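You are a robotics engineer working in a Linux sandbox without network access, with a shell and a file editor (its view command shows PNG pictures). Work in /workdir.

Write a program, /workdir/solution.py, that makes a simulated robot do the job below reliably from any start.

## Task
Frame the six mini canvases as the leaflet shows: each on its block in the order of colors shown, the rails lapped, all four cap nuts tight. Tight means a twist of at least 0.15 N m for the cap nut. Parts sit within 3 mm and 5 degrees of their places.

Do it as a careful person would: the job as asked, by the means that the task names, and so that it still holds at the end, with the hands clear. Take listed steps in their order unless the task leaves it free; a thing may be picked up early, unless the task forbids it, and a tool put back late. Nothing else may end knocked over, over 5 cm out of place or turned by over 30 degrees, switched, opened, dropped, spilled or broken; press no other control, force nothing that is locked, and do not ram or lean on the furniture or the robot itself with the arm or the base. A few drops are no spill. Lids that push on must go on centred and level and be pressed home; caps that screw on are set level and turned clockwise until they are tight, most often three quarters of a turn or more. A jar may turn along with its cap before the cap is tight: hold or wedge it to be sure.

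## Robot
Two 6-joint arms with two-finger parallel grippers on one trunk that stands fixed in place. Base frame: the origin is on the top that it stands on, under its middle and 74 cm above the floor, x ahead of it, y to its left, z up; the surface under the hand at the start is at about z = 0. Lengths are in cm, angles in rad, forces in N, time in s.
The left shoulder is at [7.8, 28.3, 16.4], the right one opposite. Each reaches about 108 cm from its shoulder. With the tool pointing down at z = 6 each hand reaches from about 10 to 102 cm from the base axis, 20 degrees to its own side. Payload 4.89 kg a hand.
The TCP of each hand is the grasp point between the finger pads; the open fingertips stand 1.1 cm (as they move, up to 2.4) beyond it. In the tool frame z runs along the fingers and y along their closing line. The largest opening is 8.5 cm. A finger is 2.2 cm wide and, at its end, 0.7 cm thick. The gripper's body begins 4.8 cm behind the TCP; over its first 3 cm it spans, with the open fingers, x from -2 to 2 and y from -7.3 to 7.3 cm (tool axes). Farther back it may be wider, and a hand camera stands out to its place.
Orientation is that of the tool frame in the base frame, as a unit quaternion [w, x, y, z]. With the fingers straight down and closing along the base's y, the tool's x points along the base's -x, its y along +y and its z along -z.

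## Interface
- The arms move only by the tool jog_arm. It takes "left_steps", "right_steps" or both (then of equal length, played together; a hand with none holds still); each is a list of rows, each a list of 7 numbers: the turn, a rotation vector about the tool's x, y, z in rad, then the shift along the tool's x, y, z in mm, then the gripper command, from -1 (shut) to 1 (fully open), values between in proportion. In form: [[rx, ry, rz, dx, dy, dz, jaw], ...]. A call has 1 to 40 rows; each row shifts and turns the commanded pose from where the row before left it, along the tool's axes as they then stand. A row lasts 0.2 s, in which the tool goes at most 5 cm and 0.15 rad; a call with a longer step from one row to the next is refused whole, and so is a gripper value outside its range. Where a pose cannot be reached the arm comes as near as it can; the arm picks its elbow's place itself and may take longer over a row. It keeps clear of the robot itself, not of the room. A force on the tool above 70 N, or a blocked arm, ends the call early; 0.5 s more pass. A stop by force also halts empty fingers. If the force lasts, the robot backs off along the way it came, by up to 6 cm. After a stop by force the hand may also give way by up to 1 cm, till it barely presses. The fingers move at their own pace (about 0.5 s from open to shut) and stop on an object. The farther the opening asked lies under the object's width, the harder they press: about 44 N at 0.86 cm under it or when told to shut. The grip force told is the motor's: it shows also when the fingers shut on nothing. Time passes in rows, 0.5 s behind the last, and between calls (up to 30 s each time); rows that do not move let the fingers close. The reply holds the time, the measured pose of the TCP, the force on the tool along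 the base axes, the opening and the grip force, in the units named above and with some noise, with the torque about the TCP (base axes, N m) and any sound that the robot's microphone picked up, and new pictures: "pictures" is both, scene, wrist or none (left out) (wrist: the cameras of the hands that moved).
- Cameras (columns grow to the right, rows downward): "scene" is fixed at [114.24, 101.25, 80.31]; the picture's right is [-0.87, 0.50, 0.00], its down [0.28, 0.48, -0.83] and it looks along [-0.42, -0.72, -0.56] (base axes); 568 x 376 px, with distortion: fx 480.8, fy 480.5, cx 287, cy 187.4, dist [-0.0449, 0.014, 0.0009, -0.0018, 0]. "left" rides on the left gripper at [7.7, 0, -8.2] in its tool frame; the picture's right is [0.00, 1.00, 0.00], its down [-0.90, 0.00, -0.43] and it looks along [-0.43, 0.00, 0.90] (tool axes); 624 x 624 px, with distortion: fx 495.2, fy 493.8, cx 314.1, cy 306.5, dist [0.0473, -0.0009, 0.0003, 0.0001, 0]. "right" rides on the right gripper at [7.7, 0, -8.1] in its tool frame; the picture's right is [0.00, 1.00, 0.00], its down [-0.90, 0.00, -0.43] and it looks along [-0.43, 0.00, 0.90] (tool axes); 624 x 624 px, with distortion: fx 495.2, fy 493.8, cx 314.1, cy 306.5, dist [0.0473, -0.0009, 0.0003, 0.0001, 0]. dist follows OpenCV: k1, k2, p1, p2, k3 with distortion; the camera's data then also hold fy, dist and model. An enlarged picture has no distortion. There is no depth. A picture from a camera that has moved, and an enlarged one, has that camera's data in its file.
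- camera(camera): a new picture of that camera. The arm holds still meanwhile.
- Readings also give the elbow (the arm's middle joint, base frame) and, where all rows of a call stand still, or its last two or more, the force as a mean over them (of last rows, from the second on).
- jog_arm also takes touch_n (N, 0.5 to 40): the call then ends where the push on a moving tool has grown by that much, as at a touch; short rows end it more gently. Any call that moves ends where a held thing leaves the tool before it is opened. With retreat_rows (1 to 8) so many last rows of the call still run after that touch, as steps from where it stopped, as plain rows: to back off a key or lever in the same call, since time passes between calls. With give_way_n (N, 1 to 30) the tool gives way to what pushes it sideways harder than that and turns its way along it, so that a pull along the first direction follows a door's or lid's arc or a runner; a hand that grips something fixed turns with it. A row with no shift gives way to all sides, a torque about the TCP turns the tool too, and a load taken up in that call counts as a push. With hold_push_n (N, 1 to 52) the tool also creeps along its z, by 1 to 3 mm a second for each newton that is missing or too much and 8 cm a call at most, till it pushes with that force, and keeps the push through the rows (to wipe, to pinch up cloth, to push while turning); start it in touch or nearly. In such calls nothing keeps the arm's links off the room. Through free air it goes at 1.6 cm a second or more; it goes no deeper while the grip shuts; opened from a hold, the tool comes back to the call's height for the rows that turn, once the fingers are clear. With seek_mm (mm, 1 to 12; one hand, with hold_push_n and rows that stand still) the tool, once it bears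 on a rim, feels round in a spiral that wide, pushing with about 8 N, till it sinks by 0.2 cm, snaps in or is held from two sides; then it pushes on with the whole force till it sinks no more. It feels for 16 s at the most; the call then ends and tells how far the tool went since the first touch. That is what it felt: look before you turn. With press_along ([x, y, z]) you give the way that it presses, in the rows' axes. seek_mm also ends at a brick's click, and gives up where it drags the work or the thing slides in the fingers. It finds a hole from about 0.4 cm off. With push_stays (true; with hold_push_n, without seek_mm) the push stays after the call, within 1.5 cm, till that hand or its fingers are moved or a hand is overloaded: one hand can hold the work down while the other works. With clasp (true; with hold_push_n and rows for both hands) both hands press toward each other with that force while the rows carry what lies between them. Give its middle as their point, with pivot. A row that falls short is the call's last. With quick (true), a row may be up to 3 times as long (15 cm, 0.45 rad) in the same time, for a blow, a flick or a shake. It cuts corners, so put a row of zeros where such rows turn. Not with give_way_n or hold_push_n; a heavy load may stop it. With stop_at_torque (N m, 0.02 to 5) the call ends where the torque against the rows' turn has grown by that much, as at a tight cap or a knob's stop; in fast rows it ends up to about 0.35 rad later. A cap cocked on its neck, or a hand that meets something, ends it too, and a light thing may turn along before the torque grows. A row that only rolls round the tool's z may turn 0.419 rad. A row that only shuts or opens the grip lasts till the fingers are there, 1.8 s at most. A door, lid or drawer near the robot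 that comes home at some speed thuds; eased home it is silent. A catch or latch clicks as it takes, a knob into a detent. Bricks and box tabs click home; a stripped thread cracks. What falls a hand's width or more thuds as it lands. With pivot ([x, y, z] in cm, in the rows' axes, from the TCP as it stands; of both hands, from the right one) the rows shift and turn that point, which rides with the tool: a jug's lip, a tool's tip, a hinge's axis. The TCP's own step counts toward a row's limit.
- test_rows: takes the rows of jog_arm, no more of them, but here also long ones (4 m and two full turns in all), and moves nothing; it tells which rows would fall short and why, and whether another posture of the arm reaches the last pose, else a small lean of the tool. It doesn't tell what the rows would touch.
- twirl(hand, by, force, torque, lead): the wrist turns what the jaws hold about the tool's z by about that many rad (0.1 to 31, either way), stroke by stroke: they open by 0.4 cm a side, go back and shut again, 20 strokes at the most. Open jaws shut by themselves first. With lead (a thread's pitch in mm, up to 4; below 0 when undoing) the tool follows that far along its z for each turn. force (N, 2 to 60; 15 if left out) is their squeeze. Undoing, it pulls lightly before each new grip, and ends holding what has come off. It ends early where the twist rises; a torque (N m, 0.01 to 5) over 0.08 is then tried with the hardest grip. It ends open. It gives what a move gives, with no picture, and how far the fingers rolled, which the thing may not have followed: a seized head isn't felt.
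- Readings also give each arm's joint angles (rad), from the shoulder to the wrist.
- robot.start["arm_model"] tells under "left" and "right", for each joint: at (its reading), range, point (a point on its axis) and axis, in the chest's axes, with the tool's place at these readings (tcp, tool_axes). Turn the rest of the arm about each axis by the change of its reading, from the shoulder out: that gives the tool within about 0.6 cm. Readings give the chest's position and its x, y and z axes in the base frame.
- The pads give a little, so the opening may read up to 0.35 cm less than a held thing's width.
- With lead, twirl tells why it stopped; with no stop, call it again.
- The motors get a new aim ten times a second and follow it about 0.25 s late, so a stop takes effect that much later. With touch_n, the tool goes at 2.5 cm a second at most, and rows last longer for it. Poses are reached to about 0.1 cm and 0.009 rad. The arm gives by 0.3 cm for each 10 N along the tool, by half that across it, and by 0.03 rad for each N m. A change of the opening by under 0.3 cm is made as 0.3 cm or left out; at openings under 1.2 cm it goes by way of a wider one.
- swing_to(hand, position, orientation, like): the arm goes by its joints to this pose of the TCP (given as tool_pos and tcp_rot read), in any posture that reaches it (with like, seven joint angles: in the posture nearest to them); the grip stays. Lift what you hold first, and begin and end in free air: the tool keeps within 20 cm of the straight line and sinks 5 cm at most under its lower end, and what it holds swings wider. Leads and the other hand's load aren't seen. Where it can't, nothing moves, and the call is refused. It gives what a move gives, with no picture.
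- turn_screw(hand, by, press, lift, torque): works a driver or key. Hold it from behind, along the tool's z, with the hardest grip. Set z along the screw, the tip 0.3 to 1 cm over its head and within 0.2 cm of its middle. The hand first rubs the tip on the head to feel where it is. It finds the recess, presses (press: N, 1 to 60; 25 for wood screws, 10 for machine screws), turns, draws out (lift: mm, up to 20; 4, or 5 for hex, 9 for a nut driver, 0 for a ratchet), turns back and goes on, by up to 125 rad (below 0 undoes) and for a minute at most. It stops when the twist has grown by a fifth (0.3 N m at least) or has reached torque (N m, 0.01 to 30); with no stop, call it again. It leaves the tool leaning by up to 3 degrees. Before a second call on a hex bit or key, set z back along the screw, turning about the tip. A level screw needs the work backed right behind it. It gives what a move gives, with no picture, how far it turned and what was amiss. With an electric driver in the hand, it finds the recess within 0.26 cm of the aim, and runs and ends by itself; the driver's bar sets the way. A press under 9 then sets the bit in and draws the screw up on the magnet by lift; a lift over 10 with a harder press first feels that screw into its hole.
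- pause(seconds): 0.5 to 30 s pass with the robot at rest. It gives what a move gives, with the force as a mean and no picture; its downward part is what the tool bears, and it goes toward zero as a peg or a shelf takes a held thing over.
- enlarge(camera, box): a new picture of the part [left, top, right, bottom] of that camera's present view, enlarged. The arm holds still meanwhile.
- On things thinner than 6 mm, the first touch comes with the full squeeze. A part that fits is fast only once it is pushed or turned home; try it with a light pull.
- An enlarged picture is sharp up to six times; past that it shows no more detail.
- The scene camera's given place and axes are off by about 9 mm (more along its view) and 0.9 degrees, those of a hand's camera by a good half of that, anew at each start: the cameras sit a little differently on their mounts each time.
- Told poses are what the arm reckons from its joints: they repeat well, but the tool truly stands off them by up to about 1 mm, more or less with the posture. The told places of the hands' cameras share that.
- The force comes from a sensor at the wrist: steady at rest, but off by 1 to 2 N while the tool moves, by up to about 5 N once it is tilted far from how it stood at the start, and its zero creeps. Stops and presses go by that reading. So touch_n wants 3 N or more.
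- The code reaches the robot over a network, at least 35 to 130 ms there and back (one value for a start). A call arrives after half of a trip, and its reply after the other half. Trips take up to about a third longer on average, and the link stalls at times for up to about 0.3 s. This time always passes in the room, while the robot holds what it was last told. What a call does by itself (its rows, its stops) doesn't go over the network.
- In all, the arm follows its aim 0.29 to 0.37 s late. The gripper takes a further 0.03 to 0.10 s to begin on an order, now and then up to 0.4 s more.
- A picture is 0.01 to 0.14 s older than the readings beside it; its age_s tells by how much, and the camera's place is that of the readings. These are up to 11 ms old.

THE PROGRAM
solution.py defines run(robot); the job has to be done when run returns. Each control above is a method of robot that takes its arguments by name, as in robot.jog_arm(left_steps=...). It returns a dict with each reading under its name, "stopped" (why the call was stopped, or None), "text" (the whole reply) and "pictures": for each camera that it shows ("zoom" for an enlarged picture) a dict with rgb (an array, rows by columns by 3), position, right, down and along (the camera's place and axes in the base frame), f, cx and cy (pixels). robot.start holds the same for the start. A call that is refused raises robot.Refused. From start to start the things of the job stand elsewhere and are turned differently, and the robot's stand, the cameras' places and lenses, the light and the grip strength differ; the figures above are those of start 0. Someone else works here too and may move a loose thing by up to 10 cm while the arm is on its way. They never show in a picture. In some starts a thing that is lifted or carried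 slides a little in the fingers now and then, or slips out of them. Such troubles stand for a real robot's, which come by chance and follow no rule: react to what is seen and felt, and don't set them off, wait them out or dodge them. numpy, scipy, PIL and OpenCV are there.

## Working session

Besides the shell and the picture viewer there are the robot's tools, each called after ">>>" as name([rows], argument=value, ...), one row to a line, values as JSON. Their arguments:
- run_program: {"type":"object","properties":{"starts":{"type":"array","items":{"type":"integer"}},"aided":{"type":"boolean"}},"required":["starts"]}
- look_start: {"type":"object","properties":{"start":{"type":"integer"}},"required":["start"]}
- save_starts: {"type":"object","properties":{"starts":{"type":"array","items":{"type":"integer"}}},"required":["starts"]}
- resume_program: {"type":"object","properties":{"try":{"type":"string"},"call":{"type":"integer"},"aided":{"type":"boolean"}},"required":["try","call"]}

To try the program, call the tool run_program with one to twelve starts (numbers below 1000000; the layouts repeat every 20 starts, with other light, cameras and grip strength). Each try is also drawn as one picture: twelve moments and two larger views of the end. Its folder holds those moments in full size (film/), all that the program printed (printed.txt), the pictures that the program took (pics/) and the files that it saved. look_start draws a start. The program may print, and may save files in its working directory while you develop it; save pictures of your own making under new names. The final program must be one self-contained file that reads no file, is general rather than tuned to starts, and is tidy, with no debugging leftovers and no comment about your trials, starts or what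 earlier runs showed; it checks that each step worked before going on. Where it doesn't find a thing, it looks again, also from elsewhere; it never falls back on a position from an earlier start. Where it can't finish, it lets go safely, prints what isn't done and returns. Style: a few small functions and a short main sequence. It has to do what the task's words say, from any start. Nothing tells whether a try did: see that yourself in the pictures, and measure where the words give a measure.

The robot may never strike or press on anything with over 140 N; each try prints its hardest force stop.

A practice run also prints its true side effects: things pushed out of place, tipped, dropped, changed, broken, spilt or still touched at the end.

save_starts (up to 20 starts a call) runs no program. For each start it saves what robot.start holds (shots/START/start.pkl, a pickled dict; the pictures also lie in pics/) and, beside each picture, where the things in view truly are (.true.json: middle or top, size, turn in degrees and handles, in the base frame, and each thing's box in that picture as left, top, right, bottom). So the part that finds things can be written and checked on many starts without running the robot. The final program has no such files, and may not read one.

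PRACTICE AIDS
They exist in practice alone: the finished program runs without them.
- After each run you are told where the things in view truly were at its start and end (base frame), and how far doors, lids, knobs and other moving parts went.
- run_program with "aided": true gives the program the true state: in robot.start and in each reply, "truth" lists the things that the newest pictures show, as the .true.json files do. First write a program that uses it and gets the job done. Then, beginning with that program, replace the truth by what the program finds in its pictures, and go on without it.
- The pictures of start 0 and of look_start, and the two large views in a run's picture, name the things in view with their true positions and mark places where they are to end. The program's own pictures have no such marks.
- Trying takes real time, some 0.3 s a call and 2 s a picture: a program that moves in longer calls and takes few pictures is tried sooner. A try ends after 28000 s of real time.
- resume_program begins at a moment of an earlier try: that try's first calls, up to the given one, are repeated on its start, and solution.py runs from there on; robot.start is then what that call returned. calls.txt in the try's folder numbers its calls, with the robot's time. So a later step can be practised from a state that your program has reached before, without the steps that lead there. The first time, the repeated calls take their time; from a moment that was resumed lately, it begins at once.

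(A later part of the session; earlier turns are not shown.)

```bash
cd /workdir && cat src/c_find.py src/d_arm.py src/e_plan.py
```

```text
# ---------------------------------------------------------------- finding things on the table

SURE, LIKELY = 0.75, 0.65
# How far to search for a part that lies square to the table, and for one that leans.
SPREADS = {CANVAS: ((0.4, 0.4, 0.4, 0, 0, 0.08), (0.4, 0.4, 0.5, 0.17, 0.15, 0.05)),
           NUT: ((0.4, 0.4, 0.5, 0, 0, 0.3), (0.3, 0.3, 0.3, 0.3, 0.3, 0.1)),
           **dict.fromkeys(RAILS, ((0.7, 0.3, 0.5, 0, 0, 0.015), (0.4, 0.3, 0.5, 0.15, 0.04, 0.01)))}
FACE = np.array([(x, y, 0.5) for x in np.linspace(-0.4, 0.4, 9) for y in np.linspace(-0.4, 0.4, 7)])


class Overhead:
    """The views merged into a map of colours, as seen from above at one height; glare counts for little."""
    CELL, CORNER, CELLS = 0.25, np.array([24.0, -60.0]), (248, 496)

    def __init__(self, views, height):
        grid = np.dstack([np.indices(self.CELLS).transpose(1, 2, 0) * self.CELL + self.CORNER, np.full(self.CELLS, height)])
        self.grid, total, count = grid, np.zeros(grid.shape, np.float32), np.zeros(self.CELLS, np.float32)
        for view in views:
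            colours = view.colours(grid)
            weight = view.shows(grid.reshape(-1, 3)).reshape(self.CELLS) * (0.2 + np.linalg.norm(colours[..., :2], axis=2)) ** 3
            total += colours * weight[..., None]
            count += weight
        self.known = count > 0
        self.colours = total / np.maximum(count, 1e-6)[..., None]
        self.colours[~self.known] = np.median(self.colours[self.known], axis=0)

    def match(self, likeness, patches, yaw_step, apart, count, least):
        """The best places (x, y, yaw) for a pattern of patches (x, y, length, width, weight) on the map."""
        radius = int(max(np.hypot(abs(x) + a / 2, abs(y) + b / 2) for x, y, a, b, _ in patches) / self.CELL) + 1
        cells = np.dstack([*np.indices((2 * radius + 1,) * 2) - radius, np.zeros((2 * radius + 1,) * 2)]) * self.CELL
        yaws, scores = np.arange(0, PI, yaw_step), []
        for yaw in yaws:
            local, kernel = carry(turn(z=-yaw), cells)[..., :2], 0
            for x, y, a, b, weight in patches:
                cover = np.clip((np.array([a, b]) / 2 - np.abs(local - [x, y])) / self.CELL + 0.5, 0, 1).prod(2)
                kernel = kernel + weight * cover / cover.sum()
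            scores.append(cv2.filter2D(likeness.astype(np.float32), -1, kernel) * self.known)
        top, which, places = np.max(scores, 0), np.argmax(scores, 0), []
        while len(places) < count and top.max() > least:
            cell = np.unravel_index(top.argmax(), top.shape)
            x, y, yaw = *self.grid[cell][:2], yaws[which[cell]]
            places.append((x, y, yaw, top.max()))
            top[(np.abs(carry(inv(flat(x, y, 0, yaw)), self.grid)[..., :2]) < apart).all(2)] = 0
        return places


def surround(length, width, band, weight):
    """Patches that frame a rectangle."""
    return [(s * (length + band) / 2, 0, band, width, weight / 4) for s in (-1, 1)] + \
           [(0, s * (width + band) / 2, length, band, weight / 4) for s in (-1, 1)]


def find_backboard(views, seated=(), yaw_before=PI / 2):
    """The backboard, by the dark grid that stays bare between the blocks; of its two like turns, the nearer one."""
    top = Overhead(views, 2.2)
    warmth, redness, light = top.colours.transpose(2, 0, 1)
    table = np.median(top.colours[top.known], axis=0)
    dark = np.clip((table[2] + 0.2 - light) / 0.4, 0, 1) * np.clip(1.5 - np.hypot(warmth, redness) / 0.3, 0, 1)
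    patches = [(x, 0, 1.6, 17, 0.2) for x in (-10.5, -3.5, 3.5, 10.5)] + [(0, 0, 22, 1.0, 0.2)]
    patches += [(x, y, 2.6, 4.6, -1 / 6) for x, y in BLOCKS]
    poses = [flat(x, y, 0, yaw + PI * round((yaw_before - yaw) / PI)) for x, y, yaw, _ in top.match(dark, patches, 0.05, (3, 3), 3, 0.1)]
    return best(fit(Thing("backboard", BACKBOARD, pose), views, (0.7, 0.7, 0, 0, 0, 0.03), riding(pose, seated), tries=3) for pose in poses)


def leaflet_at(x, y, yaw):
    """The sheet's pose for a leaflet whose foot has its middle at (x, y); at yaw 0 it faces away from the robot."""
    return flat(x, y, 0, yaw + PI / 2) @ LEAFLET_ON_FOOT


def find_leaflet(views):
    """The leaflet, by its pale sheet against what lies round it."""
    poses = np.array([leaflet_at(*place) for place in product(np.arange(12, 34), np.arange(-20, 22), np.arange(-0.5, 0.51, 0.05))])
    rim = LEAFLET.points[::3]
    contrast = np.zeros(len(poses))
    for view, (margin, sign) in product(views, ((-1.0, 1), (1.0, -1))):
        ring = rim * (1 + 2 * margin / LEAFLET.size)
        warmth, redness, light = view.colours(ring @ poses[:, :3, :3].transpose(0, 2, 1) + poses[:, None, :3, 3]).T
        contrast += sign * (light - 1.5 * np.hypot(warmth, redness)).mean(0)
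    return best(fit(Thing("leaflet", LEAFLET, poses[k]), views, (0.8, 0.8, 0, 0, 0, 0.03)) for k in np.argsort(-contrast)[:3])


def read_plan(leaflet, views):
    """The colour that the leaflet's view from above shows for each block."""
    patch = np.array([(x, y, 0) for x in np.linspace(-1.4, 1.4, 5) for y in np.linspace(-2.2, 2.2, 7)])
    cells = [carry(leaflet.pose @ PLAN_ON_LEAFLET, PLAN_SCALE * (patch + [x, y, 0])) for x, y in BLOCKS]
    return [colour_at(cell, views) for cell in cells]


def colour_at(points, views, boxes=()):
    """The middling warmth, redness and lightness at those of the points that the views show."""
    seen = np.concatenate([view.colours(points[None])[0, view.shows(points, boxes)] for view in views])
    return np.median(seen, axis=0) if len(seen) else np.zeros(3)


def likely_places(top, shape):
    """Where the map's colours suggest a part of this shape; paint and brass lie off the woods' range of colours."""
    warmth, redness, _ = top.colours.transpose(2, 0, 1)
    wood = np.clip(0.92 * warmth + 0.38 * redness, 0, 0.62)
    paint = np.clip(np.hypot(warmth - 0.92 * wood, redness - 0.38 * wood) / 0.25, 0, 1)
    length, width, _ = shape.size
    if shape is CANVAS:
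        likeness = np.maximum(paint, np.clip((warmth - 0.38) / 0.2, 0, 1))
        return top.match(likeness, [(0, 0, length, width, 1), *surround(length, width, 1, -0.6)], 0.13, (1, 1), 40, 0.4)
    if shape is NUT:
        likeness = np.clip((warmth - 0.4) / 0.3, 0, 1) * np.clip((0.42 * warmth - redness) / 0.1, 0, 1)
        return top.match(likeness, [(0, 0, 1.8, 1.8, 1), *surround(2.8, 2.8, 0.8, -0.7)], PI, (1.3, 1.3), 30, 0.2)
    likeness = np.clip((warmth - 0.38) / 0.14, 0, 1) * (1 - 0.7 * paint)
    patches = [(0, 0, length, width, 0.6)]
    for side in (-1, 1):
        patches += [(side * (length / 2 - 1), 0, 2, 1.6, 0.2), (side * (length / 2 + 1.3), 0, 2, 1.6, -0.2), (0, side * 1.7, length, 0.8, -0.15)]
    return top.match(likeness, patches, 0.02, (length / 2, 1.8), 8, 0.35)


def postures(shape):
    """The ways in which a part may lie, the usual one first."""
    if shape is NUT:
        return [turn(), *(turn(z=k * PI / 3) @ turn(y=PI / 2) for k in range(6)), turn(y=PI)]
    return [turn(x=k * PI / 2) for k in range(1 if shape is CANVAS else 4)]


def thread_on_top(nut, views):
    """How much (0 to 1) the face taken for the nut's top shows the dark hole of its underside."""
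    middle, ring = (carry(nut.pose, circle(radius, 0.7)) for radius in (0.12, 0.7))
    depths = [colour_at(ring, [view])[2] - colour_at(middle, [view])[2] for view in views
              if unit(view.pose[:3, 3] - middle[0]) @ nut.pose[:3, 2] > 0.3 and view.shows(ring).all()]
    return np.clip(np.mean(depths) / 0.5, 0, 1) if depths else 0.0


def squared_up(nut):
    """The nut with its y axis level, and standing quite straight if it nearly does."""
    x, y, _ = nut.pose[:3, 2]
    yaw, tilt = (np.arctan2(y, x), lean(nut.pose)) if np.hypot(x, y) > 0.15 else (0, PI * round(lean(nut.pose) / PI))
    return nut.at(flat(*nut.pose[:3, 3], yaw) @ turn(y=tilt))


def locate(part, views, others, tries=4):
    """The part where the views show it, near its present pose; lying square to the table is the likelier case."""
    level, tilted = SPREADS[part.shape]
    axes = turn(z=heading(part.pose))[:3, :3]
    found = fit(part, views, level, others, axes, tries)
    if found.score < 0.9:
        leaning = fit(found, views, tilted, others, axes, tries)
        found = leaning if leaning.score > found.score + 0.045 else found
    if part.shape is NUT:
        return squared_up(found.at(found.pose, found.score - 0.4 * thread_on_top(found, views)))
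    return found


def identify(shape, place, views, others):
    """The part of this shape that lies about at this place, in whichever posture fits best."""
    ends = carry(place, [(-shape.size[0] / 2, 0, 0), (shape.size[0] / 2, 0, 0)])
    views = sorted((view for view in views if view.shows(ends).any()), key=lambda view: gap(view.pose, place))[:4]
    found = []
    for posture in postures(shape):
        found.append(locate(Thing(NAMES[shape], shape, place @ posture), views, others))
        if found[-1].score > 0.88:
            break
    part = best(found)
    part.colour = colour_at(carry(part.pose, FACE * shape.size), views, boxes_of(others))
    return part


def overlaps(shape, pose, things):
    """Whether a part at this pose would stand inside one of the things."""
    inner = np.array(list(product(np.linspace(-1, 1, 15), (-1, 0, 1), (0,)))) * (shape.size / 2 - 0.8)
    return distance_to_boxes(carry(pose, inner), boxes_of(things)).min() < -0.15


def find_parts(views, wanted, known):
    """The loose parts that the views show beside the known things, up to the wanted number of each shape."""
    found = []

    def fits_in(shape, pose):
        return sum(part.shape is shape for part in found) < wanted[shape] and not overlaps(shape, pose, [*known, *found])

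    for height in (2.2, 4.2):
        top = Overhead(views, height)
        for shapes in (RAILS, (CANVAS,), (NUT,)):
            places, doubtful = [(*place, shape) for shape in shapes for place in likely_places(top, shape)], []
            for x, y, yaw, _, shape in sorted(places, key=lambda place: -place[3]):
                place = flat(x, y, height - 0.6, yaw)
                if fits_in(shape, place) and sum(gap(part.pose, place) < 4 for part in doubtful) < 3:
                    part = identify(shape, place, views, [*known, *found])
                    (found if part.score > SURE and fits_in(shape, part.pose) else doubtful).append(part)
            for part in sorted(doubtful, key=lambda part: -part.score):
                if part.score > LIKELY and fits_in(part.shape, part.pose):
                    found.append(part)
    return found


# ---------------------------------------------------------------- the arms

class Arm:
    """Where the links of a six-joint arm stand for given poses of its tool."""
    ROLL_LIMIT = 2.95

    def __init__(self, model, chest):
        base, shoulder, _, elbow, wrist_1, wrist_2, _ = np.add(model["point"], chest)
        across, pointing = np.array(model["axis"][1]), np.array(model["tool_axes"][2])
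        self.base = base
        self.offsets = (np.array([shoulder, elbow, wrist_1, wrist_2]) - base) @ across
        self.upper, self.fore = np.linalg.norm(np.cross([elbow - shoulder, wrist_1 - elbow], across), axis=1)
        hand = np.add(model["tcp"], chest) - wrist_2
        self.hand, self.link = hand @ pointing, np.linalg.norm(np.cross(hand, pointing))

    def wrist(self, position, pointing):
        """The wrist's centre, the direction of the elbow's axis, and that of the wrist's middle axis."""
        centre = position - self.hand * pointing
        x, y, _ = (centre - self.base).T
        pan = np.arctan2(y, x) - np.arcsin(np.clip(self.offsets[3] / np.hypot(x, y), -1, 1))
        across = np.stack([-np.sin(pan), np.cos(pan), 0 * pan], -1)
        return centre, across, unit(np.cross(pointing, across))

    def roll(self, tools):
        across = self.wrist(tools[..., :3, 3], tools[..., :3, 2])[1]
        return np.arctan2((across * tools[..., :3, 0]).sum(-1), (across * tools[..., :3, 1]).sum(-1))

    def line(self, start, end, step=4.0):
        """Poses from start to end, a row apart, that keep the last joint within its range."""
        rolls = self.roll(np.array([start, end]))
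        sweep = max(swing(start, end), abs(rolls[1] - rolls[0]))
        for count in range(int(max(gap(start, end) / step, sweep / 0.13)) + 1, 200):
            share = np.linspace(0, 1, count + 1)
            poses = start + share[:, None, None] * (end - start)
            pointing = unit(poses[:, :3, 2])
            back = -self.wrist(poses[:, :3, 3], pointing)[2]
            roll = np.interp(share, [0, 1], rolls)[:, None]
            x = np.cos(roll) * back + np.sin(roll) * np.cross(pointing, back)
            poses[:, :3, :3] = np.stack([x, np.cross(pointing, x), pointing], -1)
            if np.linalg.norm(rotvec(inv(poses[:-1]) @ poses[1:]), axis=1).max() < 0.14:
                break
        return poses[1:]

    def clearance(self, tools, boxes):
        """For each tool pose, how far the links stay from the boxes; far below zero where it is out of reach."""
        centre, across, middle = self.wrist(tools[:, :3, 3], tools[:, :3, 2])
        wrist_2 = centre - self.link * middle
        span = wrist_2 - self.offsets[3] * across - self.base
        reach = np.linalg.norm(span, axis=1, keepdims=True)
        along = (self.upper ** 2 - self.fore ** 2 + reach ** 2) / (2 * reach)
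        elbow = (along * span + np.sqrt(np.maximum(self.upper ** 2 - along ** 2, 0)) * np.cross(span, across)) / reach
        shoulder_side, elbow_side, wrist_side, _ = self.base + self.offsets[:, None, None] * across
        palm, camera, knuckle, other_knuckle = (tools[:, :3] @ [[0, 8, 0, 0], [0, 0, 4.5, -4.5], [-11, -9, -6, -6], [1] * 4]).transpose(2, 0, 1)
        links = [(shoulder_side, shoulder_side + elbow, 5.1, 22), (elbow_side + elbow, wrist_side + span, 4.0, 12),
                 (wrist_side + span, wrist_2, 4.2, 4), (wrist_2, centre, 4.2, 4), (centre, palm, 4.2, 4),
                 (camera, camera, 3.0, 1), (knuckle, other_knuckle, 2.2, 3)]
        room = np.full(len(tools), np.inf)
        for start, end, radius, count in links:
            points = np.linspace(start, end, count)
            distance = distance_to_boxes(points.reshape(-1, 3), boxes).reshape(count, -1)
            room = np.minimum(room, distance.min(0) - radius)
        reachable = (reach[:, 0] < self.upper + self.fore - 2) & (np.abs(self.roll(tools)) < self.ROLL_LIMIT)
        return np.where(reachable, room, -99.0)


class Setback(Exception):
    """A step did not go as planned; it may be tried again."""


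class Hand:
    """One arm with its gripper and its camera."""

    def __init__(self, robot, side):
        self.robot, self.side, self.camera = robot, side, Camera()
        self.arm = Arm(robot.start["arm_model"][side], robot.start["chest position"])
        self.sign = np.sign(self.arm.base[1])
        self.asked, self.grip = FULL_OPENING, None
        self.read(robot.start)

    def read(self, reply):
        """Take in a reply's readings; gives why the call was stopped, if it was."""
        self.pose = shift(*reply[f"{self.side}_tool_pos"])
        self.pose[:3, :3] = Rotation.from_quat(np.roll(reply[f"{self.side}_tcp_rot"], -1)).as_matrix()
        self.opening = reply[f"{self.side}_gripper_width"]
        return reply["stopped"]

    def play(self, poses, **options):
        steps = inv([self.pose, *poses[:-1]]) @ poses
        rows = np.c_[rotvec(steps), 10 * steps[:, :3, 3], np.full(len(steps), 2 * self.asked / FULL_OPENING - 1)].tolist()
        for first in range(0, len(rows), 40):
            stopped = self.read(self.robot.jog_arm(**{f"{self.side}_steps": rows[first:first + 40]}, **options))
            if stopped:
                return stopped
        return None

    def move(self, *targets, step=4.0):
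        """Go through these poses on straight lines, in free air."""
        lines = [self.arm.line(a, b, step) for a, b in zip([self.pose, *targets], targets)]
        stopped = self.play(np.concatenate(lines))
        if stopped or gap(self.pose, targets[-1]) > 1.0:
            raise Setback(f"the {self.side} hand did not get there: {stopped}")

    def settle(self, target, points=((0, 0, 0),)):
        """Bring these points of the tool closely to where they are at the target.

        The joints ignore tiny corrections, so each approach starts from a little way off.
        """
        for _ in range(4):
            beside = shift(0.3, 0.3, 0.6) @ target @ turn(0.015, 0.015, 0.03)
            if self.play([*self.arm.line(self.pose, beside), target, target, target]):
                raise Setback(f"the {self.side} hand was stopped")
            if np.abs(carry(self.pose, points) - carry(target, points))[:, :2].max() < 0.04:
                return

    def feel(self, target, force=4.0):
        """Go slowly toward a pose; tells whether something was touched on the way."""
        return self.play(self.arm.line(self.pose, target, 0.4), touch_n=force) is not None

    def open_to(self, opening):
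        self.asked = np.clip(opening, 0, FULL_OPENING)
        self.play([self.pose])

    def holds_something(self):
        return self.opening > self.asked + 0.35

    def twirl(self, **options):
        stopped = self.read(self.robot.twirl(hand=self.side, **options))
        self.asked = self.opening
        return stopped

    def look(self):
        return View(self.robot.camera(camera=self.side)["pictures"][self.side], self.camera, self.pose, self.opening)


# ---------------------------------------------------------------- choosing how to hold a part

@dataclass(frozen=True)
class Handling:
    """How one kind of part is held, set in and set down."""
    spins: int  # ways to turn the grip about the part's upright axis
    twins: int  # turns about that axis that leave the part as it was
    offsets: tuple  # where the grip may lie from the part's middle, toward the camera
    tips: tuple  # how far the fingertips may stay above the part's underside
    entry: float  # how high over its seat the part first meets the frame
    sight: tuple  # where the tool waits, from its final pose, to see both the part and its seat
    releases: tuple  # leans in degrees from which the part, let go, falls upright or a quarter turn short of it


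# A rail is held near one end, so that the camera sees that end and its stud.
HANDLING = {CANVAS: Handling(4, 2, (0, -1.3, 1.3), (0.3,), 0.9, (-5, 0, -4.6), (0,)),
            LONG_RAIL: Handling(2, 2, (STUD_X - 6, STUD_X - 4.5), (1.0, 1.5), 2.9, (0, 3.5, -4.6), (0, 36, 123)),
            SHORT_RAIL: Handling(2, 2, (STUD_Y - 6, STUD_Y - 4.5), (1.0, 1.5), 1.9, (0, 3.5, -4.6), (0, 36, 123)),
            NUT: Handling(24, 24, (0, -0.5, 0.5), (0.3,), 0.9, (-3, 0, -3.4), (0, 22.5, 34, 112))}
HOVER = 6.0
LEAFLET_ROOM = 0.8
OUT_OF_REACH = 50


@dataclass
class Grip:
    """A way to take a part: by which hand, with the tool at `hold` in the part's frame."""
    hand: Hand
    part: Thing
    hold: np.ndarray
    width: float
    opening: float
    cost: float

    @property
    def tool(self):
        return self.part.pose @ self.hold


def room(boxes, things):
    """How far the boxes stay from the things, up to 1 cm."""
    corners = corners_of(boxes)
    points = np.concatenate([thing.points() for thing in things])
    points = points[((points > corners.min(0) - 1) & (points < corners.max(0) + 1)).all(1)]
    return min(distance_to_boxes(points, boxes).min(initial=1.0), distance_to_boxes(corners, boxes_of(things)).min())


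def lowest(pose, boxes):
    return corners_of(placed(pose, boxes))[:, 2].min()


def holds(part):
    """Tool poses in the part's frame that put the pads flat on it, with its width there and a cost."""
    shape, handling = part.shape, HANDLING[part.shape]
    faces = [turn(x=k * PI / 2) for k in range(4 if shape in RAILS else 1)]
    floor = part.points()[:, 2].min()
    for face, spin, tilt in product(faces, range(handling.spins), range(-8, 8) if shape is NUT else (-1, 0, 1)):
        square = face @ turn(z=2 * PI * spin / handling.spins) @ DOWN
        tilted = turn(y=tilt * PI / 8)
        tool = part.pose @ square @ tilted
        if tool[2, 2] > -0.66 or (shape is NUT and tilt and abs(tool[2, 1]) > 0.1):
            continue
        width, depth = (shape.size[0], shape.size[2]) if shape is NUT else np.abs(square[:3, 1:3]).T @ shape.size
        for offset, tips in product(handling.offsets[:1 if shape is NUT and tilt else None], handling.tips):
            bite = depth / 2 - tips - 1.1 * abs(tilted[0, 2]) * (shape is not NUT)
            hold = square @ shift(offset) @ tilted @ shift(z=bite - tip_reach(width))
            sunk = max(floor + 0.22 - lowest(part.pose @ hold, finger_boxes(width)), 0)
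            cost = 4 * (1 + tool[2, 2]) + 0.8 * (width > 6) + 2 * sunk + (offset != handling.offsets[0]) + (tips != handling.tips[0])
            yield hold @ shift(z=sunk / tool[2, 2]), width, cost + 0.8 * (shape is not NUT and tilt != 0)


def reach_cost(hand, tools, leaflet):
    """What speaks against these tool poses: a long reach, a wound-up wrist, the leaflet in the way."""
    clear = hand.arm.clearance(tools, leaflet.boxes())
    far = np.linalg.norm(tools[:, :3, 3] - hand.arm.base, axis=1)
    return 0.01 * far + 0.2 * np.abs(hand.arm.roll(tools)) + np.where(clear < LEAFLET_ROOM, 3 - 0.6 * clear, 0)


def grips(part, hands, others, leaflet):
    """All the ways to take the part that leave room for the fingers."""
    found = []
    for hold, width, cost in holds(part):
        tool = part.pose @ hold
        if lowest(tool, gripper_boxes(width)[-2:]) < TRAY_TOP + 0.5:
            continue
        for play in (1.1, 0.5):
            spare = room(placed(tool, gripper_boxes(width + play)), others)
            if spare > 0.3:
                break
        for hand in hands:
            total = cost + (play < 1) + 8 * max(0.3 - spare, 0) + reach_cost(hand, tool[None], leaflet)[0]
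            if spare > -0.1 and total < OUT_OF_REACH:
                found.append(Grip(hand, part, hold, width, width + play, total))
    return found


def best_move(options, goals_for, others, leaflet):
    """The best pair of a grip and a pose to bring its part to, or None; goals_for(grip) lists (pose, cost)."""
    moves = []
    for grip in sorted(options, key=lambda grip: grip.cost):
        goals = goals_for(grip)
        if goals:
            tools = np.array([goal for goal, _ in goals]) @ grip.hold
            costs = grip.cost + reach_cost(grip.hand, tools, leaflet) + [cost for _, cost in goals]
            costs += 0.15 * np.abs(grip.hand.arm.roll(tools) - grip.hand.arm.roll(grip.tool))
            moves += [(cost, grip, goal) for cost, (goal, _) in zip(costs, goals) if cost < OUT_OF_REACH]
        if len(moves) > 3000:
            break
    for _, grip, goal in sorted(moves, key=lambda move: move[0])[:1000]:
        if room(placed(goal @ grip.hold, gripper_boxes(grip.width + 0.5)), others(grip.part)) > -0.1:
            return grip, goal
    return None


def seat_goals(grip, seat):
    """The part's poses in its seat, if this grip can bring it there."""
    shape = grip.part.shape
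    if grip.hold[2, 2] > (-0.99 if shape is NUT else -0.9):
        return []
    twins = HANDLING[shape].twins
    return [(seat @ turn(z=2 * PI * k / twins), 0.0) for k in range(twins)]


def resting_goals(grip, spots):
    """Poses on these spots in which to let the part go, so that it ends more nearly upright than it was."""
    shape, goals = grip.part.shape, []
    axis = np.array([1.0, 0, 0]) if shape in RAILS else grip.hold[:3, 1]
    headings = [turn(z=yaw) for yaw in np.linspace(0, 2 * PI, 12 if shape is NUT else 2, endpoint=False)]
    for angle in {side * np.radians(release) for release in HANDLING[shape].releases for side in (-1, 1)}:
        attitude = turn(*angle * axis)
        attitude[2, 3] = -carry(attitude, shape.points)[:, 2].min()
        tool = attitude @ grip.hold
        steep = tool[2, 2] < (-0.5 if shape in RAILS else -0.66)
        if abs(angle) <= max(lean(grip.part.pose) - 0.3, 0) and steep and lowest(tool, gripper_boxes(grip.width + 0.3)) > 0:
            goals += [(spot @ way @ attitude, 4 * abs(angle) + 4 * (1 + tool[2, 2]) + cost) for spot, cost in spots for way in headings]
    return goals


def free_spots(part, homes, others):
    """The places where larger or like parts lay flat and that are now bare, with a cost that favours the inner ones."""
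    homes = [home for home in homes if (home.shape in RAILS) == (part.shape in RAILS) and home.shape is not NUT]
    middle = np.mean([home.pose[:3, 3] for home in homes], axis=0)
    spots = [flat(*home.pose[:2, 3], home.points()[:, 2].min(), heading(home.pose)) for home in homes
             if abs(np.sin(2 * lean(home.pose))) < 0.1 and room(home.boxes(0.3), others) > 0]
    return [(spot, 0.1 * np.linalg.norm(spot[:2, 3] - middle[:2]) - spot[2, 3]) for spot in spots]
```

```bash
cd /workdir && cat src/f_bench.py src/g_work.py src/z_main.py; cat dev/t_plan2.py dev/survey.py dev/common.py
```

```text
# ---------------------------------------------------------------- the work bench

class Unfinished(Exception):
    """The job cannot be carried on."""


def aimed(point, distance, yaw=0.0, pitch=0.0):
    """The tool pose whose camera looks at the point from this far."""
    facing = turn(z=yaw) @ DOWN @ turn(y=pitch)
    return shift(*point) @ facing @ shift(*-carry(CAMERA_IN_TOOL, [0, 0, distance]))


class Bench:
    """The two hands, and all that is known of the things on the table.

    Parts to do and seated parts are given in the backboard's frame.
    """

    def __init__(self, robot):
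        self.right, self.left = self.hands = Hand(robot, "right"), Hand(robot, "left")
        self.board = self.leaflet = self.leaflet_home = None
        self.to_do, self.seated, self.loose, self.homes = [], [], [], []
        self.surveys = 0

    def fixed(self):
        return [self.board, *riding(self.board.pose, self.seated)]

    def others(self, part):
        return [*self.fixed(), *(other for other in self.loose if other is not part)]

    def clearance(self, hand, poses):
        return hand.arm.clearance(np.array(poses), self.leaflet.boxes()).min() if self.leaflet else np.inf

    def go(self, hand, target):
        """Take a hand to a pose above the work, by a higher way if the arm would brush the leaflet."""
        ways = [[shift(z=rise) @ hand.pose, shift(z=rise) @ target] for rise in (0, 8, 16)]
        way = max(ways, key=lambda way: min(self.clearance(hand, hand.arm.line(*way)), LEAFLET_ROOM))
        hand.move(*([] if way is ways[0] else way), target)

    def park(self, hand):
        rest = flat(42, hand.sign * 42, 32) @ DOWN
        if gap(hand.pose, rest) > 1:
            hand.move(shift(z=max(14 - hand.pose[2, 3], 0)) @ hand.pose)
            self.go(hand, rest)

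    def travel(self, hand, target):
        self.park(self.left if hand is self.right else self.right)
        self.go(hand, target)

    def look(self, hand, pose):
        self.travel(hand, pose)
        return hand.look()

    def look_round(self, hand, poses):
        """Views from those of the poses that the arm can take up."""
        return [self.look(hand, pose) for pose in poses if self.clearance(hand, [pose]) > LEAFLET_ROOM]

    def look_closely(self, hand, tool):
        """Two near views of what lies under this tool pose; the hand ends hovering over it."""
        side = np.sign(tool[:3, 1] @ (hand.arm.base - tool[:3, 3]))
        return [self.look(hand, tool @ shift(0, 5 * side, -HOVER - 4)), self.look(hand, tool @ shift(z=-HOVER))]

    def follow_board(self, views, covering):
        """Take up any slight shift of the backboard."""
        board = fit(self.board, views, (0.5, 0.5, 0, 0, 0, 0.02), [covering, *self.fixed()[1:]])
        if board.score < LIKELY:
            raise Setback("the backboard is not where it was")
        self.board = board


# ---------------------------------------------------------------- the leaflet

def view_leaflet(bench):
    """Find the leaflet, from more places if need be; gives the views."""
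    views = []
    for point, distance, yaw in (((23, 3, 13), 52, 2.5), ((23, -8, 13), 50, 2.7), ((23, 12, 13), 48, 2.3)):
        views.append(bench.look(bench.right, aimed(point, distance, yaw, -0.45)))
        bench.leaflet = find_leaflet(views)
        if bench.leaflet.score > 0.7:
            return views
    raise Unfinished("the leaflet cannot be seen")


def leaflet_grip(bench, goal):
    """The hand and the hold on the leaflet's top edge that keep the arm clear of the room and the trunk."""
    def awkwardness(option):
        hand, hold = option
        tools = np.array([bench.leaflet.pose, goal]) @ hold
        return np.abs(tools[:, 1, 3] + 2 * hand.sign).max() + 2 * np.abs(hand.arm.roll(tools)).max()

    edges = [shift(along, LEAFLET_HEIGHT / 2 - 0.6, -0.15) @ turn(x=PI / 2) @ turn(z=flip) for along in (0, -2, 2, -4, 4) for flip in (0, PI)]
    return min(product(bench.hands, edges), key=awkwardness)


def move_leaflet(bench, goal):
    """Take the leaflet by its top edge and stand it at this pose."""
    for _ in range(3):
        hand, hold = leaflet_grip(bench, goal)
        tool = bench.leaflet.pose @ hold
        hand.open_to(FULL_OPENING)
        bench.travel(hand, shift(10, 0, 8) @ tool)
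        hand.move(shift(z=6) @ tool, shift(z=2.5) @ tool)
        try:
            if not hand.feel(tool):
                hand.open_to(0)
                hand.move(shift(z=0.6) @ tool, step=0.5)
                hand.move(shift(z=0.6) @ goal @ hold, step=1.5)
                hand.feel(goal @ hold)
        except Setback as setback:
            print(f"Moving the leaflet: {setback}.")
        hand.open_to(FULL_OPENING)
        hand.move(shift(z=6) @ hand.pose, shift(10, 0, 8) @ hand.pose, step=2)
        bench.leaflet = bench.leaflet.at(tool @ inv(hold) if gap(hand.pose, tool) < 1 else goal)
        view_leaflet(bench)
        if gap(bench.leaflet.pose, goal) < 1.5:
            return


def leaflet_places(bench):
    """Where the leaflet may stand, between the trunk and the work."""
    def front(pose):
        return carry(pose, LEAFLET.points)[:, 0].max()

    places = [leaflet_at(x, y, yaw) for x in np.arange(19, 26.1, 1.75) for y in range(-6, 7, 2) for yaw in (-0.2, -0.1, 0, 0.1, 0.2)]
    return [place for place in places if front(place) < max(front(bench.leaflet_home), 33)
            and room(LEAFLET.boxes_at(place, 2), bench.others(None)) > 0]


def make_room(bench, hand, poses):
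    """Stand the leaflet aside if the arm would brush it at one of these poses."""
    def merit(place):
        spare = hand.arm.clearance(np.array(poses), LEAFLET.boxes_at(place)).min()
        return min(spare, 2.0) - 0.05 * gap(place, bench.leaflet.pose) - swing(place, bench.leaflet.pose)

    if bench.clearance(hand, poses) < LEAFLET_ROOM:
        move_leaflet(bench, max(leaflet_places(bench), key=merit))
    if bench.clearance(hand, poses) < 0:
        raise Setback("the leaflet is in the arm's way")


# ---------------------------------------------------------------- looking over the table

def view_table(bench):
    """Views of the whole table, from other places each time."""
    ahead, aside, height = ((0, 0, 28), (4, 5, 23), (-3, 9, 32))[bench.surveys % 3]
    bench.surveys += 1
    views = []
    for hand in bench.hands:
        hand.open_to(FULL_OPENING)
        places = [(46, 3), (58, 5), (46, 20), (58, 22), (58, 38), (46, 38)]
        views += bench.look_round(hand, [flat(x + ahead, hand.sign * (y + aside), height) @ DOWN for x, y in places])
    return views


def view_backboard(bench):
    """Find the backboard; gives the views."""
    for _ in range(3):
        views = view_table(bench)
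        board = find_backboard(views, bench.seated, heading(bench.board.pose) if bench.board else PI / 2)
        if board and board.score > 0.4:
            bench.board = board
            return views
    raise Unfinished("the backboard cannot be seen")


def learn_camera(bench, hand):
    """Calibrate a hand's camera on the bare backboard."""
    for _ in range(3):
        middle = bench.board.pose[:3, 3] + [0, 0, 2]
        poses = [aimed(middle + [dx, dy, 0], distance, yaw) for dx, dy, distance, yaw in
                 ((-2, -7, 32, 0), (0, 0, 21, -1.4), (0, 0, 30, -1.4), (-2, 7, 32, 0), (0, 0, 30, 1.4), (0, 0, 21, 1.4))]
        make_room(bench, hand, poses)
        bench.board, misfit = calibrate(hand.camera, bench.look_round(hand, poses), bench.board)
        if misfit < 0.8:
            return
        view_backboard(bench)
    raise Unfinished(f"the {hand.side} camera cannot be calibrated")


def survey(bench, views=None):
    """Find the parts that are still to go in, looking again while some are missing."""
    wanted = {shape: sum(step.shape is shape for step in bench.to_do) for shape in NAMES}
    for _ in range(3):
        bench.loose = find_parts(views or view_backboard(bench), wanted, bench.fixed())
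        if len(bench.loose) == len(bench.to_do):
            return
        views = None


# ---------------------------------------------------------------- handling the parts

IN_HAND = (0.5, 0.1, 0.3, 0.01, 0.08, 0.015)
SLID_IN_HAND = (1.3, 0.1, 0.5, 0.01, 0.25, 0.015)
THREAD_PITCH_MM = 1.0
NUT_TORQUE = 0.24


def reach(bench, grip):
    """Look closely at the part and bring the open fingers round it; False if it lies otherwise than was planned for."""
    hand, planned = grip.hand, grip.part
    hand.open_to(grip.opening)
    grip.part = locate(planned, bench.look_closely(hand, grip.tool), bench.others(planned), tries=8)
    if grip.part.score < SURE:
        raise Setback(f"the {planned.name} is not where it was")
    bench.loose[bench.loose.index(planned)] = grip.part
    if gap(grip.part.pose, planned.pose) > 0.5 or swing(grip.part.pose, planned.pose) > 0.15:
        return False
    hand.settle(grip.tool @ shift(z=-2.5))
    if hand.feel(grip.tool) and gap(hand.pose, grip.tool) > 0.25:
        back_off(hand, grip.opening)
        raise Setback(f"the fingers met something beside the {planned.name}")
    return True


def lift(bench, grip):
    hand = grip.hand
    hand.open_to(grip.width - 0.9)
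    if abs(hand.opening - grip.width + 0.1) > 0.35:
        back_off(hand, grip.opening)
        raise Setback(f"the fingers missed the {grip.part.name}")
    bench.loose.remove(grip.part)
    hand.grip, grip.hold = grip, inv(grip.part.pose) @ hand.pose
    hand.move(shift(z=HOVER + 0.5) @ hand.pose, step=2)


def back_off(hand, opening):
    """Open the fingers, draw them out along their length and rise."""
    hand.open_to(opening)
    hand.grip = None
    clear = hand.pose @ shift(z=-2.5)
    hand.move(clear, shift(z=HOVER - 2) @ clear, step=1.5)


def set_down(bench, grip, pose):
    """Leave the held part on the table at this pose, by touch."""
    hand, tool = grip.hand, pose @ grip.hold
    hand.move(shift(z=max(tool[2, 3] + HOVER - hand.pose[2, 3], 0)) @ hand.pose, step=2)
    bench.travel(hand, shift(z=HOVER + 1) @ tool)
    hand.feel(shift(z=-0.4) @ tool)
    back_off(hand, grip.width + 0.5)


def line_up(bench, grip, seat):
    """See the held part and its seat in one picture; gives the part's pose when seated."""
    hand, part = grip.hand, grip.part
    tool = bench.board.pose @ seat @ grip.hold
    inward = np.sign(tool[:3, 1] @ (bench.board.pose - tool)[:3, 3])
    sight = np.array(HANDLING[part.shape].sight) * [1, inward, -1]
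    views = [bench.look(hand, shift(*tool[:2, :2] @ sight[:2], sight[2]) @ tool)]
    held = part.at(hand.pose @ inv(grip.hold), 0.0)
    for spread in (IN_HAND, SLID_IN_HAND):
        if held.score < 0.85:
            held = best([held, fit(held, views, spread, axes=hand.pose[:3, :3])])
    if held.score < SURE or not hand.holds_something() or swing(inv(held.pose) @ hand.pose, grip.hold) > 0.4:
        raise Setback(f"the {part.name} has slipped in the fingers")
    grip.hold = inv(held.pose) @ hand.pose
    bench.follow_board(views, held)
    goal = bench.board.pose @ seat
    if part.shape is NUT:
        stud = fit(Thing("stud", STUD, flat(*goal[:2, 3], 0)), views, (0.1, 0.1, 0, 0, 0, 0), [held, *bench.fixed()[1:]])
        goal[:2, 3] = (stud if stud.score > SURE else part.at(goal)).pose[:2, 3]
    return goal


def lower(bench, grip, seat):
    """Bring the held part down into its seat, or a nut onto its stud; gives the seat's pose."""
    hand, shape = grip.hand, grip.part.shape

    def sink_to(height, force=4.0):
        return hand.feel(shift(z=tool[2, 3] + height - hand.pose[2, 3]) @ hand.pose, force)

    for _ in range(3):
        goal = line_up(bench, grip, seat)
        tool = goal @ grip.hold
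        above = shift(z=HANDLING[shape].entry + 0.5) @ tool
        hand.move(shift(z=1) @ above)
        hand.settle(above, carry(inv(grip.hold), ends_of(shape)))
        if shape not in RAILS:
            sink_to(-0.4)
        elif not sink_to(1.35):
            # The laps only mesh with the rails pushed outward on their studs.
            outward = np.sign(tool[:3, 1] @ (tool - bench.board.pose)[:3, 3])
            hand.move(hand.pose @ shift(y=0.17 * outward) @ turn(z=-0.008 * outward), step=0.1)
            sink_to(-0.4, 9.0)
        if hand.holds_something() and hand.pose[2, 3] < tool[2, 3] + (0.8 if shape is NUT else 0.45):
            return goal
        hand.move(shift(z=1) @ above, step=1)
    raise Setback(f"the {grip.part.name} does not go in")


def tighten(grip, goal):
    """Centre the open fingers on a nut that sits on its stud, and turn it till it is tight."""
    hand = grip.hand
    hand.open_to(grip.width + 1.1)
    hand.grip = None
    height = (hand.pose @ inv(grip.hold))[2, 3] + tip_reach(grip.width) - 0.35
    hand.settle(flat(*goal[:2, 3], height, heading(hand.pose) + PI) @ DOWN)
    stopped = None
    for _ in range(4):
        stopped = stopped or hand.twirl(by=25, force=15, torque=NUT_TORQUE, lead=THREAD_PITCH_MM)
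    if "torque asked for" not in (stopped or ""):
        back_off(hand, grip.width + 1.1)
        raise Setback(f"the cap nut has not come tight ({stopped})")


def ends_of(shape):
    return np.array([[-1, 0, 0], [1, 0, 0]]) * shape.size[0] / 2 * (shape is not NUT)


def sits(part, seat, leeway=0.3):
    """Whether the part is in this seat, or at most `leeway` above it."""
    off = carry(inv(seat) @ part.pose, ends_of(part.shape))
    return lean(part.pose) < 0.087 and (np.abs(np.abs(off) - np.abs(ends_of(part.shape))) < [0.3, 0.3, leeway]).all()


def check(bench, hand, step, tool):
    """See that the part stayed in its seat when let go."""
    views = bench.look_closely(hand, tool)
    bench.follow_board(views, step.at(bench.board.pose @ step.pose))
    seat = bench.board.pose @ step.pose
    part = locate(step.at(seat), views, bench.fixed()[1:])
    if part.score < LIKELY or not sits(part, seat):
        raise Setback(f"the {step.name} does not sit right")


# ---------------------------------------------------------------- the job

def steps_for(colours):
    """The leaflet's steps in their order, each as the part in its seat."""
    return [*(Thing(f"canvas on block {n}", CANVAS, flat(*BLOCKS[k], CANVAS_SEAT, PI / 2), colour=colours[k])
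              for n, k in enumerate((2, 1, 0, 5, 4, 3), 1)),
            *(Thing(f"long rail {n}", LONG_RAIL, flat(0, y, 2.4)) for n, y in enumerate((STUD_Y, -STUD_Y), 1)),
            *(Thing(f"short rail {n}", SHORT_RAIL, flat(x, 0, 2.4, PI / 2)) for n, x in enumerate((STUD_X, -STUD_X), 1)),
            *(Thing(f"cap nut {n}", NUT, flat(x, y, 4.1)) for n, (x, y) in enumerate(STUDS, 1))]


def parts_for(bench, step):
    """The loose parts that would do for this step; canvases are paired with the blocks by hue."""
    parts = [part for part in bench.loose if part.shape is step.shape]
    if step.shape is not CANVAS or not parts:
        return parts
    steps = [other for other in bench.to_do if other.shape is CANVAS]
    wanted, seen = (np.array([complex(*thing.colour[:2]) for thing in things]) for things in (steps, parts))
    apart = np.abs(np.angle(wanted[:, None] * seen.conj()))
    return [parts[j] for i, j in zip(*linear_sum_assignment(apart ** 2)) if steps[i] is step and apart[i, j] < 0.6]


def prepare_move(bench, parts, goals_for):
    """The best way to bring one of the parts to one of its goals, with the leaflet out of the arm's way; or None."""
    options = [grip for part in parts for grip in grips(part, bench.hands, bench.others(part), bench.leaflet)]
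    move = best_move(options, goals_for, bench.others, bench.leaflet)
    if move:
        grip, goal = move
        poses = [grip.tool, goal @ grip.hold]
        if grip.part.shape is NUT and lean(poses[1]) > 3:
            poses += [poses[1] @ turn(z=roll - grip.hand.arm.roll(poses[1])) for roll in np.linspace(-2.9, 2.9, 13)]
        make_room(bench, grip.hand, poses)
    return move


def rearrange(bench, parts):
    """Set one of the parts down on a free spot, or else its nearest neighbour, so that it can be taken better."""
    neighbours = sorted((other for other in bench.loose if other not in parts), key=lambda other: room(other.boxes(), parts))
    for part in [*parts, *neighbours[:2]]:
        spots = free_spots(part, bench.homes, bench.others(part if lean(part.pose) > 0.6 else None))
        move = prepare_move(bench, [part], lambda grip: resting_goals(grip, spots))
        if move:
            grip, goal = move
            if reach(bench, grip):
                lift(bench, grip)
                set_down(bench, grip, goal)
                floor = carry(goal, part.shape.points)[:, 2].min()
                bench.loose.append(part.at(flat(*goal[:2, 3], floor + part.shape.size[2] / 2, heading(goal) * (part.shape is not NUT))))
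            return
    raise Setback(f"the fingers find no hold on the {parts[0].name}")


def advance(bench, step):
    """Make one move toward a step; tells whether the step is done."""
    seat, parts = bench.board.pose @ step.pose, parts_for(bench, step)
    if not parts:
        raise Setback(f"the {step.name} is not to be seen")
    there = [part for part in parts if sits(part, seat, 1.0 if step.shape is NUT else 0.3)]
    if there and step.shape is not NUT:
        bench.loose.remove(there[0])
        return True
    move = prepare_move(bench, there or parts, lambda grip: seat_goals(grip, seat))
    if not move:
        rearrange(bench, parts)
        return False
    grip, goal = move
    if not reach(bench, grip):
        return False
    if there:
        bench.loose.remove(grip.part)
        goal = grip.part.pose
    else:
        lift(bench, grip)
        goal = lower(bench, grip, inv(bench.board.pose) @ goal)
    tool = goal @ grip.hold
    if step.shape is NUT:
        tighten(grip, goal)
    back_off(grip.hand, grip.width + (1.1 if step.shape is NUT else 0.5))
    check(bench, grip.hand, step, tool)
    return True


def empty_hands(bench):
    """Put back what a hand still holds."""
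    for hand in bench.hands:
        if hand.grip and hand.holds_something():
            set_down(bench, hand.grip, hand.grip.part.pose)
        elif hand.grip or hand.pose[2, 3] < 8:
            back_off(hand, hand.opening)


def install(bench, step):
    """Carry a step through; after a setback, look over the table and try again."""
    setbacks, upset = 0, False
    for _ in range(14):
        try:
            if upset:
                empty_hands(bench)
                survey(bench)
                upset = False
            if advance(bench, step):
                bench.to_do.remove(step)
                bench.seated.append(step)
                return
        except Setback as setback:
            print(f"At the {step.name}: {setback}.")
            setbacks, upset = setbacks + 1, True
            if setbacks == 6:
                break
    raise Unfinished(f"the {step.name} could not be put in")


def prepare(bench):
    """Read the leaflet, calibrate the cameras and find the parts."""
    leaflet_views = view_leaflet(bench)
    bench.leaflet_home = bench.leaflet.pose
    views = view_backboard(bench)
    for hand in bench.hands:
        learn_camera(bench, hand)
    leaflet = find_leaflet(leaflet_views)
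    if bench.leaflet.pose is bench.leaflet_home:
        bench.leaflet = leaflet
    bench.leaflet_home = leaflet.pose
    bench.to_do = steps_for(read_plan(leaflet, leaflet_views))
    survey(bench, views)
    bench.homes = list(bench.loose)


def tidy_up(bench):
    """Let go, stand the leaflet back in its place and take the hands away."""
    empty_hands(bench)
    if bench.leaflet_home is not None and bench.leaflet.pose is not bench.leaflet_home:
        move_leaflet(bench, bench.leaflet_home)
    for hand in bench.hands:
        bench.park(hand)


def run(robot):
    bench = Bench(robot)
    try:
        prepare(bench)
        while bench.to_do:
            install(bench, bench.to_do[0])
    except (Unfinished, Setback, robot.Refused) as trouble:
        print(f"Stopped: {trouble}. Not done: {', '.join(step.name for step in bench.to_do) or 'the whole frame'}.")
    try:
        tidy_up(bench)
    except (Unfinished, Setback, robot.Refused) as trouble:
        print(f"Could not tidy up: {trouble}.")
from survey import *
import common, copy
def ps(T): return f'[{T[0,3]:.1f} {T[1,3]:.1f} {T[2,3]:.2f}|{np.degrees(heading(T)):.0f} z {T[0,2]:.2f} {T[1,2]:.2f} {T[2,2]:.2f}]'
def found(s):
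    f = f'/tmp/found{s}.pkl'; o = survey(s); S = [CANVAS, LONG_RAIL, SHORT_RAIL, NUT]
    if not os.path.exists(f):
        parts = find_parts(o.zone, {CANVAS: 6, LONG_RAIL: 2, SHORT_RAIL: 2, NUT: 4}, [o.board])
        pickle.dump([(S.index(p.shape), p.pose, p.score, p.colour) for p in parts], open(f, 'wb'))
    return o, [Thing(NAMES[S[k]], S[k], *r) for k, *r in pickle.load(open(f, 'rb'))]
def ml(bench, goal):
    hand, hold = leaflet_grip(bench, goal)
    print('    LEAFLET', ps(bench.leaflet.pose @ inv(LEAFLET_ON_FOOT)), '->', ps(goal @ inv(LEAFLET_ON_FOOT)), hand.side, (bench.leaflet.pose @ hold)[1, 3].round(1), (goal @ hold)[1, 3].round(1)); bench.leaflet = bench.leaflet.at(goal)
common.move_leaflet = ml
V = '-v' in sys.argv
def show(tag, g, goal):
    if V or tag != 'seat' or g.hold[2, 2] > -.99 or g.cost > 2.5: print('   ', tag, g.part.name, g.hand.side, f'{g.cost:.1f}', ps(g.part.pose), 'hold', ps(g.hold), g.opening, 'tool', ps(g.tool), '->', ps(goal @ g.hold), ps(goal) if tag != 'seat' else '')
if __name__ == '__main__':
  for s in [int(a) for a in sys.argv[1:] if a != '-v']:
    class Rb: start = shot(s - 20)
    b = Bench(Rb); o, b.loose = found(s); b.homes = list(b.loose); b.board, b.leaflet, b.leaflet_home = o.board, o.leaflet, o.leaflet.pose
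    b.to_do = steps_for(read_plan(o.leaflet, o.leaf)); T = true_parts(o.truth); print(s); t0 = time.time(); names = []; hands = ''
    while b.to_do:
        step = b.to_do[0]; seat = b.board.pose @ step.pose; parts = parts_for(b, step)
        try: move = prepare_move(b, parts, lambda g: seat_goals(g, seat))
        except Setback as e: print('    SETBACK', step.name, e); b.to_do.pop(0); continue
        if move:
            g, goal = move; show('seat', g, goal); b.loose.remove(g.part); b.to_do.remove(step); b.seated.append(step); hands += g.hand.side[0]
            if step.shape is CANVAS: names.append(min(T, key=lambda t: gap(t.pose, g.part.pose)).name + f'{np.degrees(np.arctan2(*g.part.colour[:2])):.0f}')
        else:
            part = parts[0]; spots = free_spots(part, b.homes, b.others(part))
            move = prepare_move(b, [part], lambda g: resting_goals(g, spots))
            if not move: print('    STUCK', step.name, len(spots)); break
            g, goal = move; show('stage', g, goal); b.loose.remove(part)
            b.loose.append(part.at(flat(*goal[:2, 3], carry(goal, part.shape.points)[:, 2].min() + part.shape.size[2] / 2, heading(goal))))
    print('   ', hands, *names, f'{time.time() - t0:.0f}s')
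from common import *
RUNS = {s: glob.glob(f'/workdir/runs/01[789]_start{s}')[0] for s in range(20, 40) if s != 34}; RUNS[34] = '/workdir/runs/015_start34'
CAL = pickle.load(open('/workdir/dev/cal2.pkl', 'rb')) if os.path.exists('/workdir/dev/cal2.pkl') else {}
class S: pass
def survey(s):
    d = pickle.load(open(RUNS[s] + '/data.pkl', 'rb')); o = S(); o.cam = {h: Camera() for h in ('left', 'right')}
    P = d['pics'][:19] if s == 34 else d['pics']
    mk = lambda tag, hands=('left', 'right'): [mkview(p, o.cam[p[0]]) for p in P if p[1] == tag and p[0] in hands]
    o.leaf, o.zone = mk('leaf'), mk('zone'); o.truth = truth(data(s - 20))
    if s not in CAL:
        b = find_backboard(o.zone)
        for h in ('right', 'left'): b, _ = calibrate(o.cam[h], mk('cal', (h,)), b)
        CAL[s] = ({h: (c.offset, c.cast) for h, c in o.cam.items()}, b.pose, find_leaflet(o.leaf).pose); pickle.dump(CAL, open('/workdir/dev/cal2.pkl', 'wb'))
    for h, c in o.cam.items(): c.offset, c.cast = CAL[s][0][h]
    o.board = Thing('backboard', BACKBOARD, CAL[s][1], 1.); o.leaflet = Thing('leaflet', LEAFLET, CAL[s][2])
    return o
def true_parts(T):
    out = []
    for t in T:
        n, c, yaw = t['name'], t['centre'], np.radians(t.get('yaw', 0))
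        if 'canvas' in n: out.append(Thing(n.split()[0], CANVAS, flat(*c, yaw + PI / 2), t['tilt']))
        elif 'rail' in n: out.append(Thing(n, LONG_RAIL if 'long' in n else SHORT_RAIL, flat(*c, yaw), t['tilt']))
        elif 'nut' in n: out.append(Thing('nut', NUT, flat(*c, yaw), t['tilt']))
    return out
import sys, glob, time, os
sys.path.insert(0, '/workdir/dev')
from data import *; from mont import mont
exec(compile(''.join(open(f).read() for f in sorted(glob.glob('/workdir/src/[a-y]_*.py'))), 'sol', 'exec'))
np.set_printoptions(precision=3, suppress=True, linewidth=170)
def mkview(p, cam):
    T = shift(*p[2]); T[:3, :3] = p[3]
    return View(p[5], cam, T, p[4])
def draw(view, things, scale=1.0, fingers=False, others=()):
    im = cv2.resize(np.clip(view.image, 0, 255).astype(np.uint8)[..., ::-1], None, fx=scale, fy=scale, interpolation=cv2.INTER_CUBIC)
    for t in things:
        pts, n, o = visible_edges(view, t.shape, t.pose, boxes_of(others))
        for u, k in zip((view.project(carry(t.pose, pts)) + .5) * scale - .5, o):
            cv2.circle(im, tuple(np.round(u * 16).astype(int).tolist()), 12, (0, 255, 0) if k else (255, 0, 255), -1, cv2.LINE_AA, 4)
        u = view.project(t.pose[:3, 3]) * scale
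        if np.abs(u).max() < 3000: cv2.putText(im, f'{t.name} {t.score:.2f}', tuple(u.astype(int).tolist()), 0, .4, (255, 255, 255), 1)
    if fingers:
        for T, h in view.fingers:
            P = carry(T, np.array(list(product((-1, 1), repeat=3))) * (h - .1))
            cv2.polylines(im, [cv2.convexHull((view.project(P) * scale).astype(np.int32))], True, (0, 200, 255), 1)
    return im
def load(run): return pickle.load(open(glob.glob(f'/workdir/runs/{run}*/data.pkl')[0], 'rb'))
def camera_of(t, r):
    c = Camera(); c.offset = nudged(np.eye(4), np.r_[t, r]); return c
def crop(view, things, centre, half, scale, **k):
    im = draw(view, things, scale, **k); u = (view.project(np.array(centre, float)) * scale).astype(int); h = int(half * scale)
    im = cv2.copyMakeBorder(im, h, h, h, h, cv2.BORDER_CONSTANT)
    u = np.clip(u, 0, im.shape[0] - 2 * h)
    return im[u[1]:u[1] + 2 * h, u[0]:u[0] + 2 * h]
```

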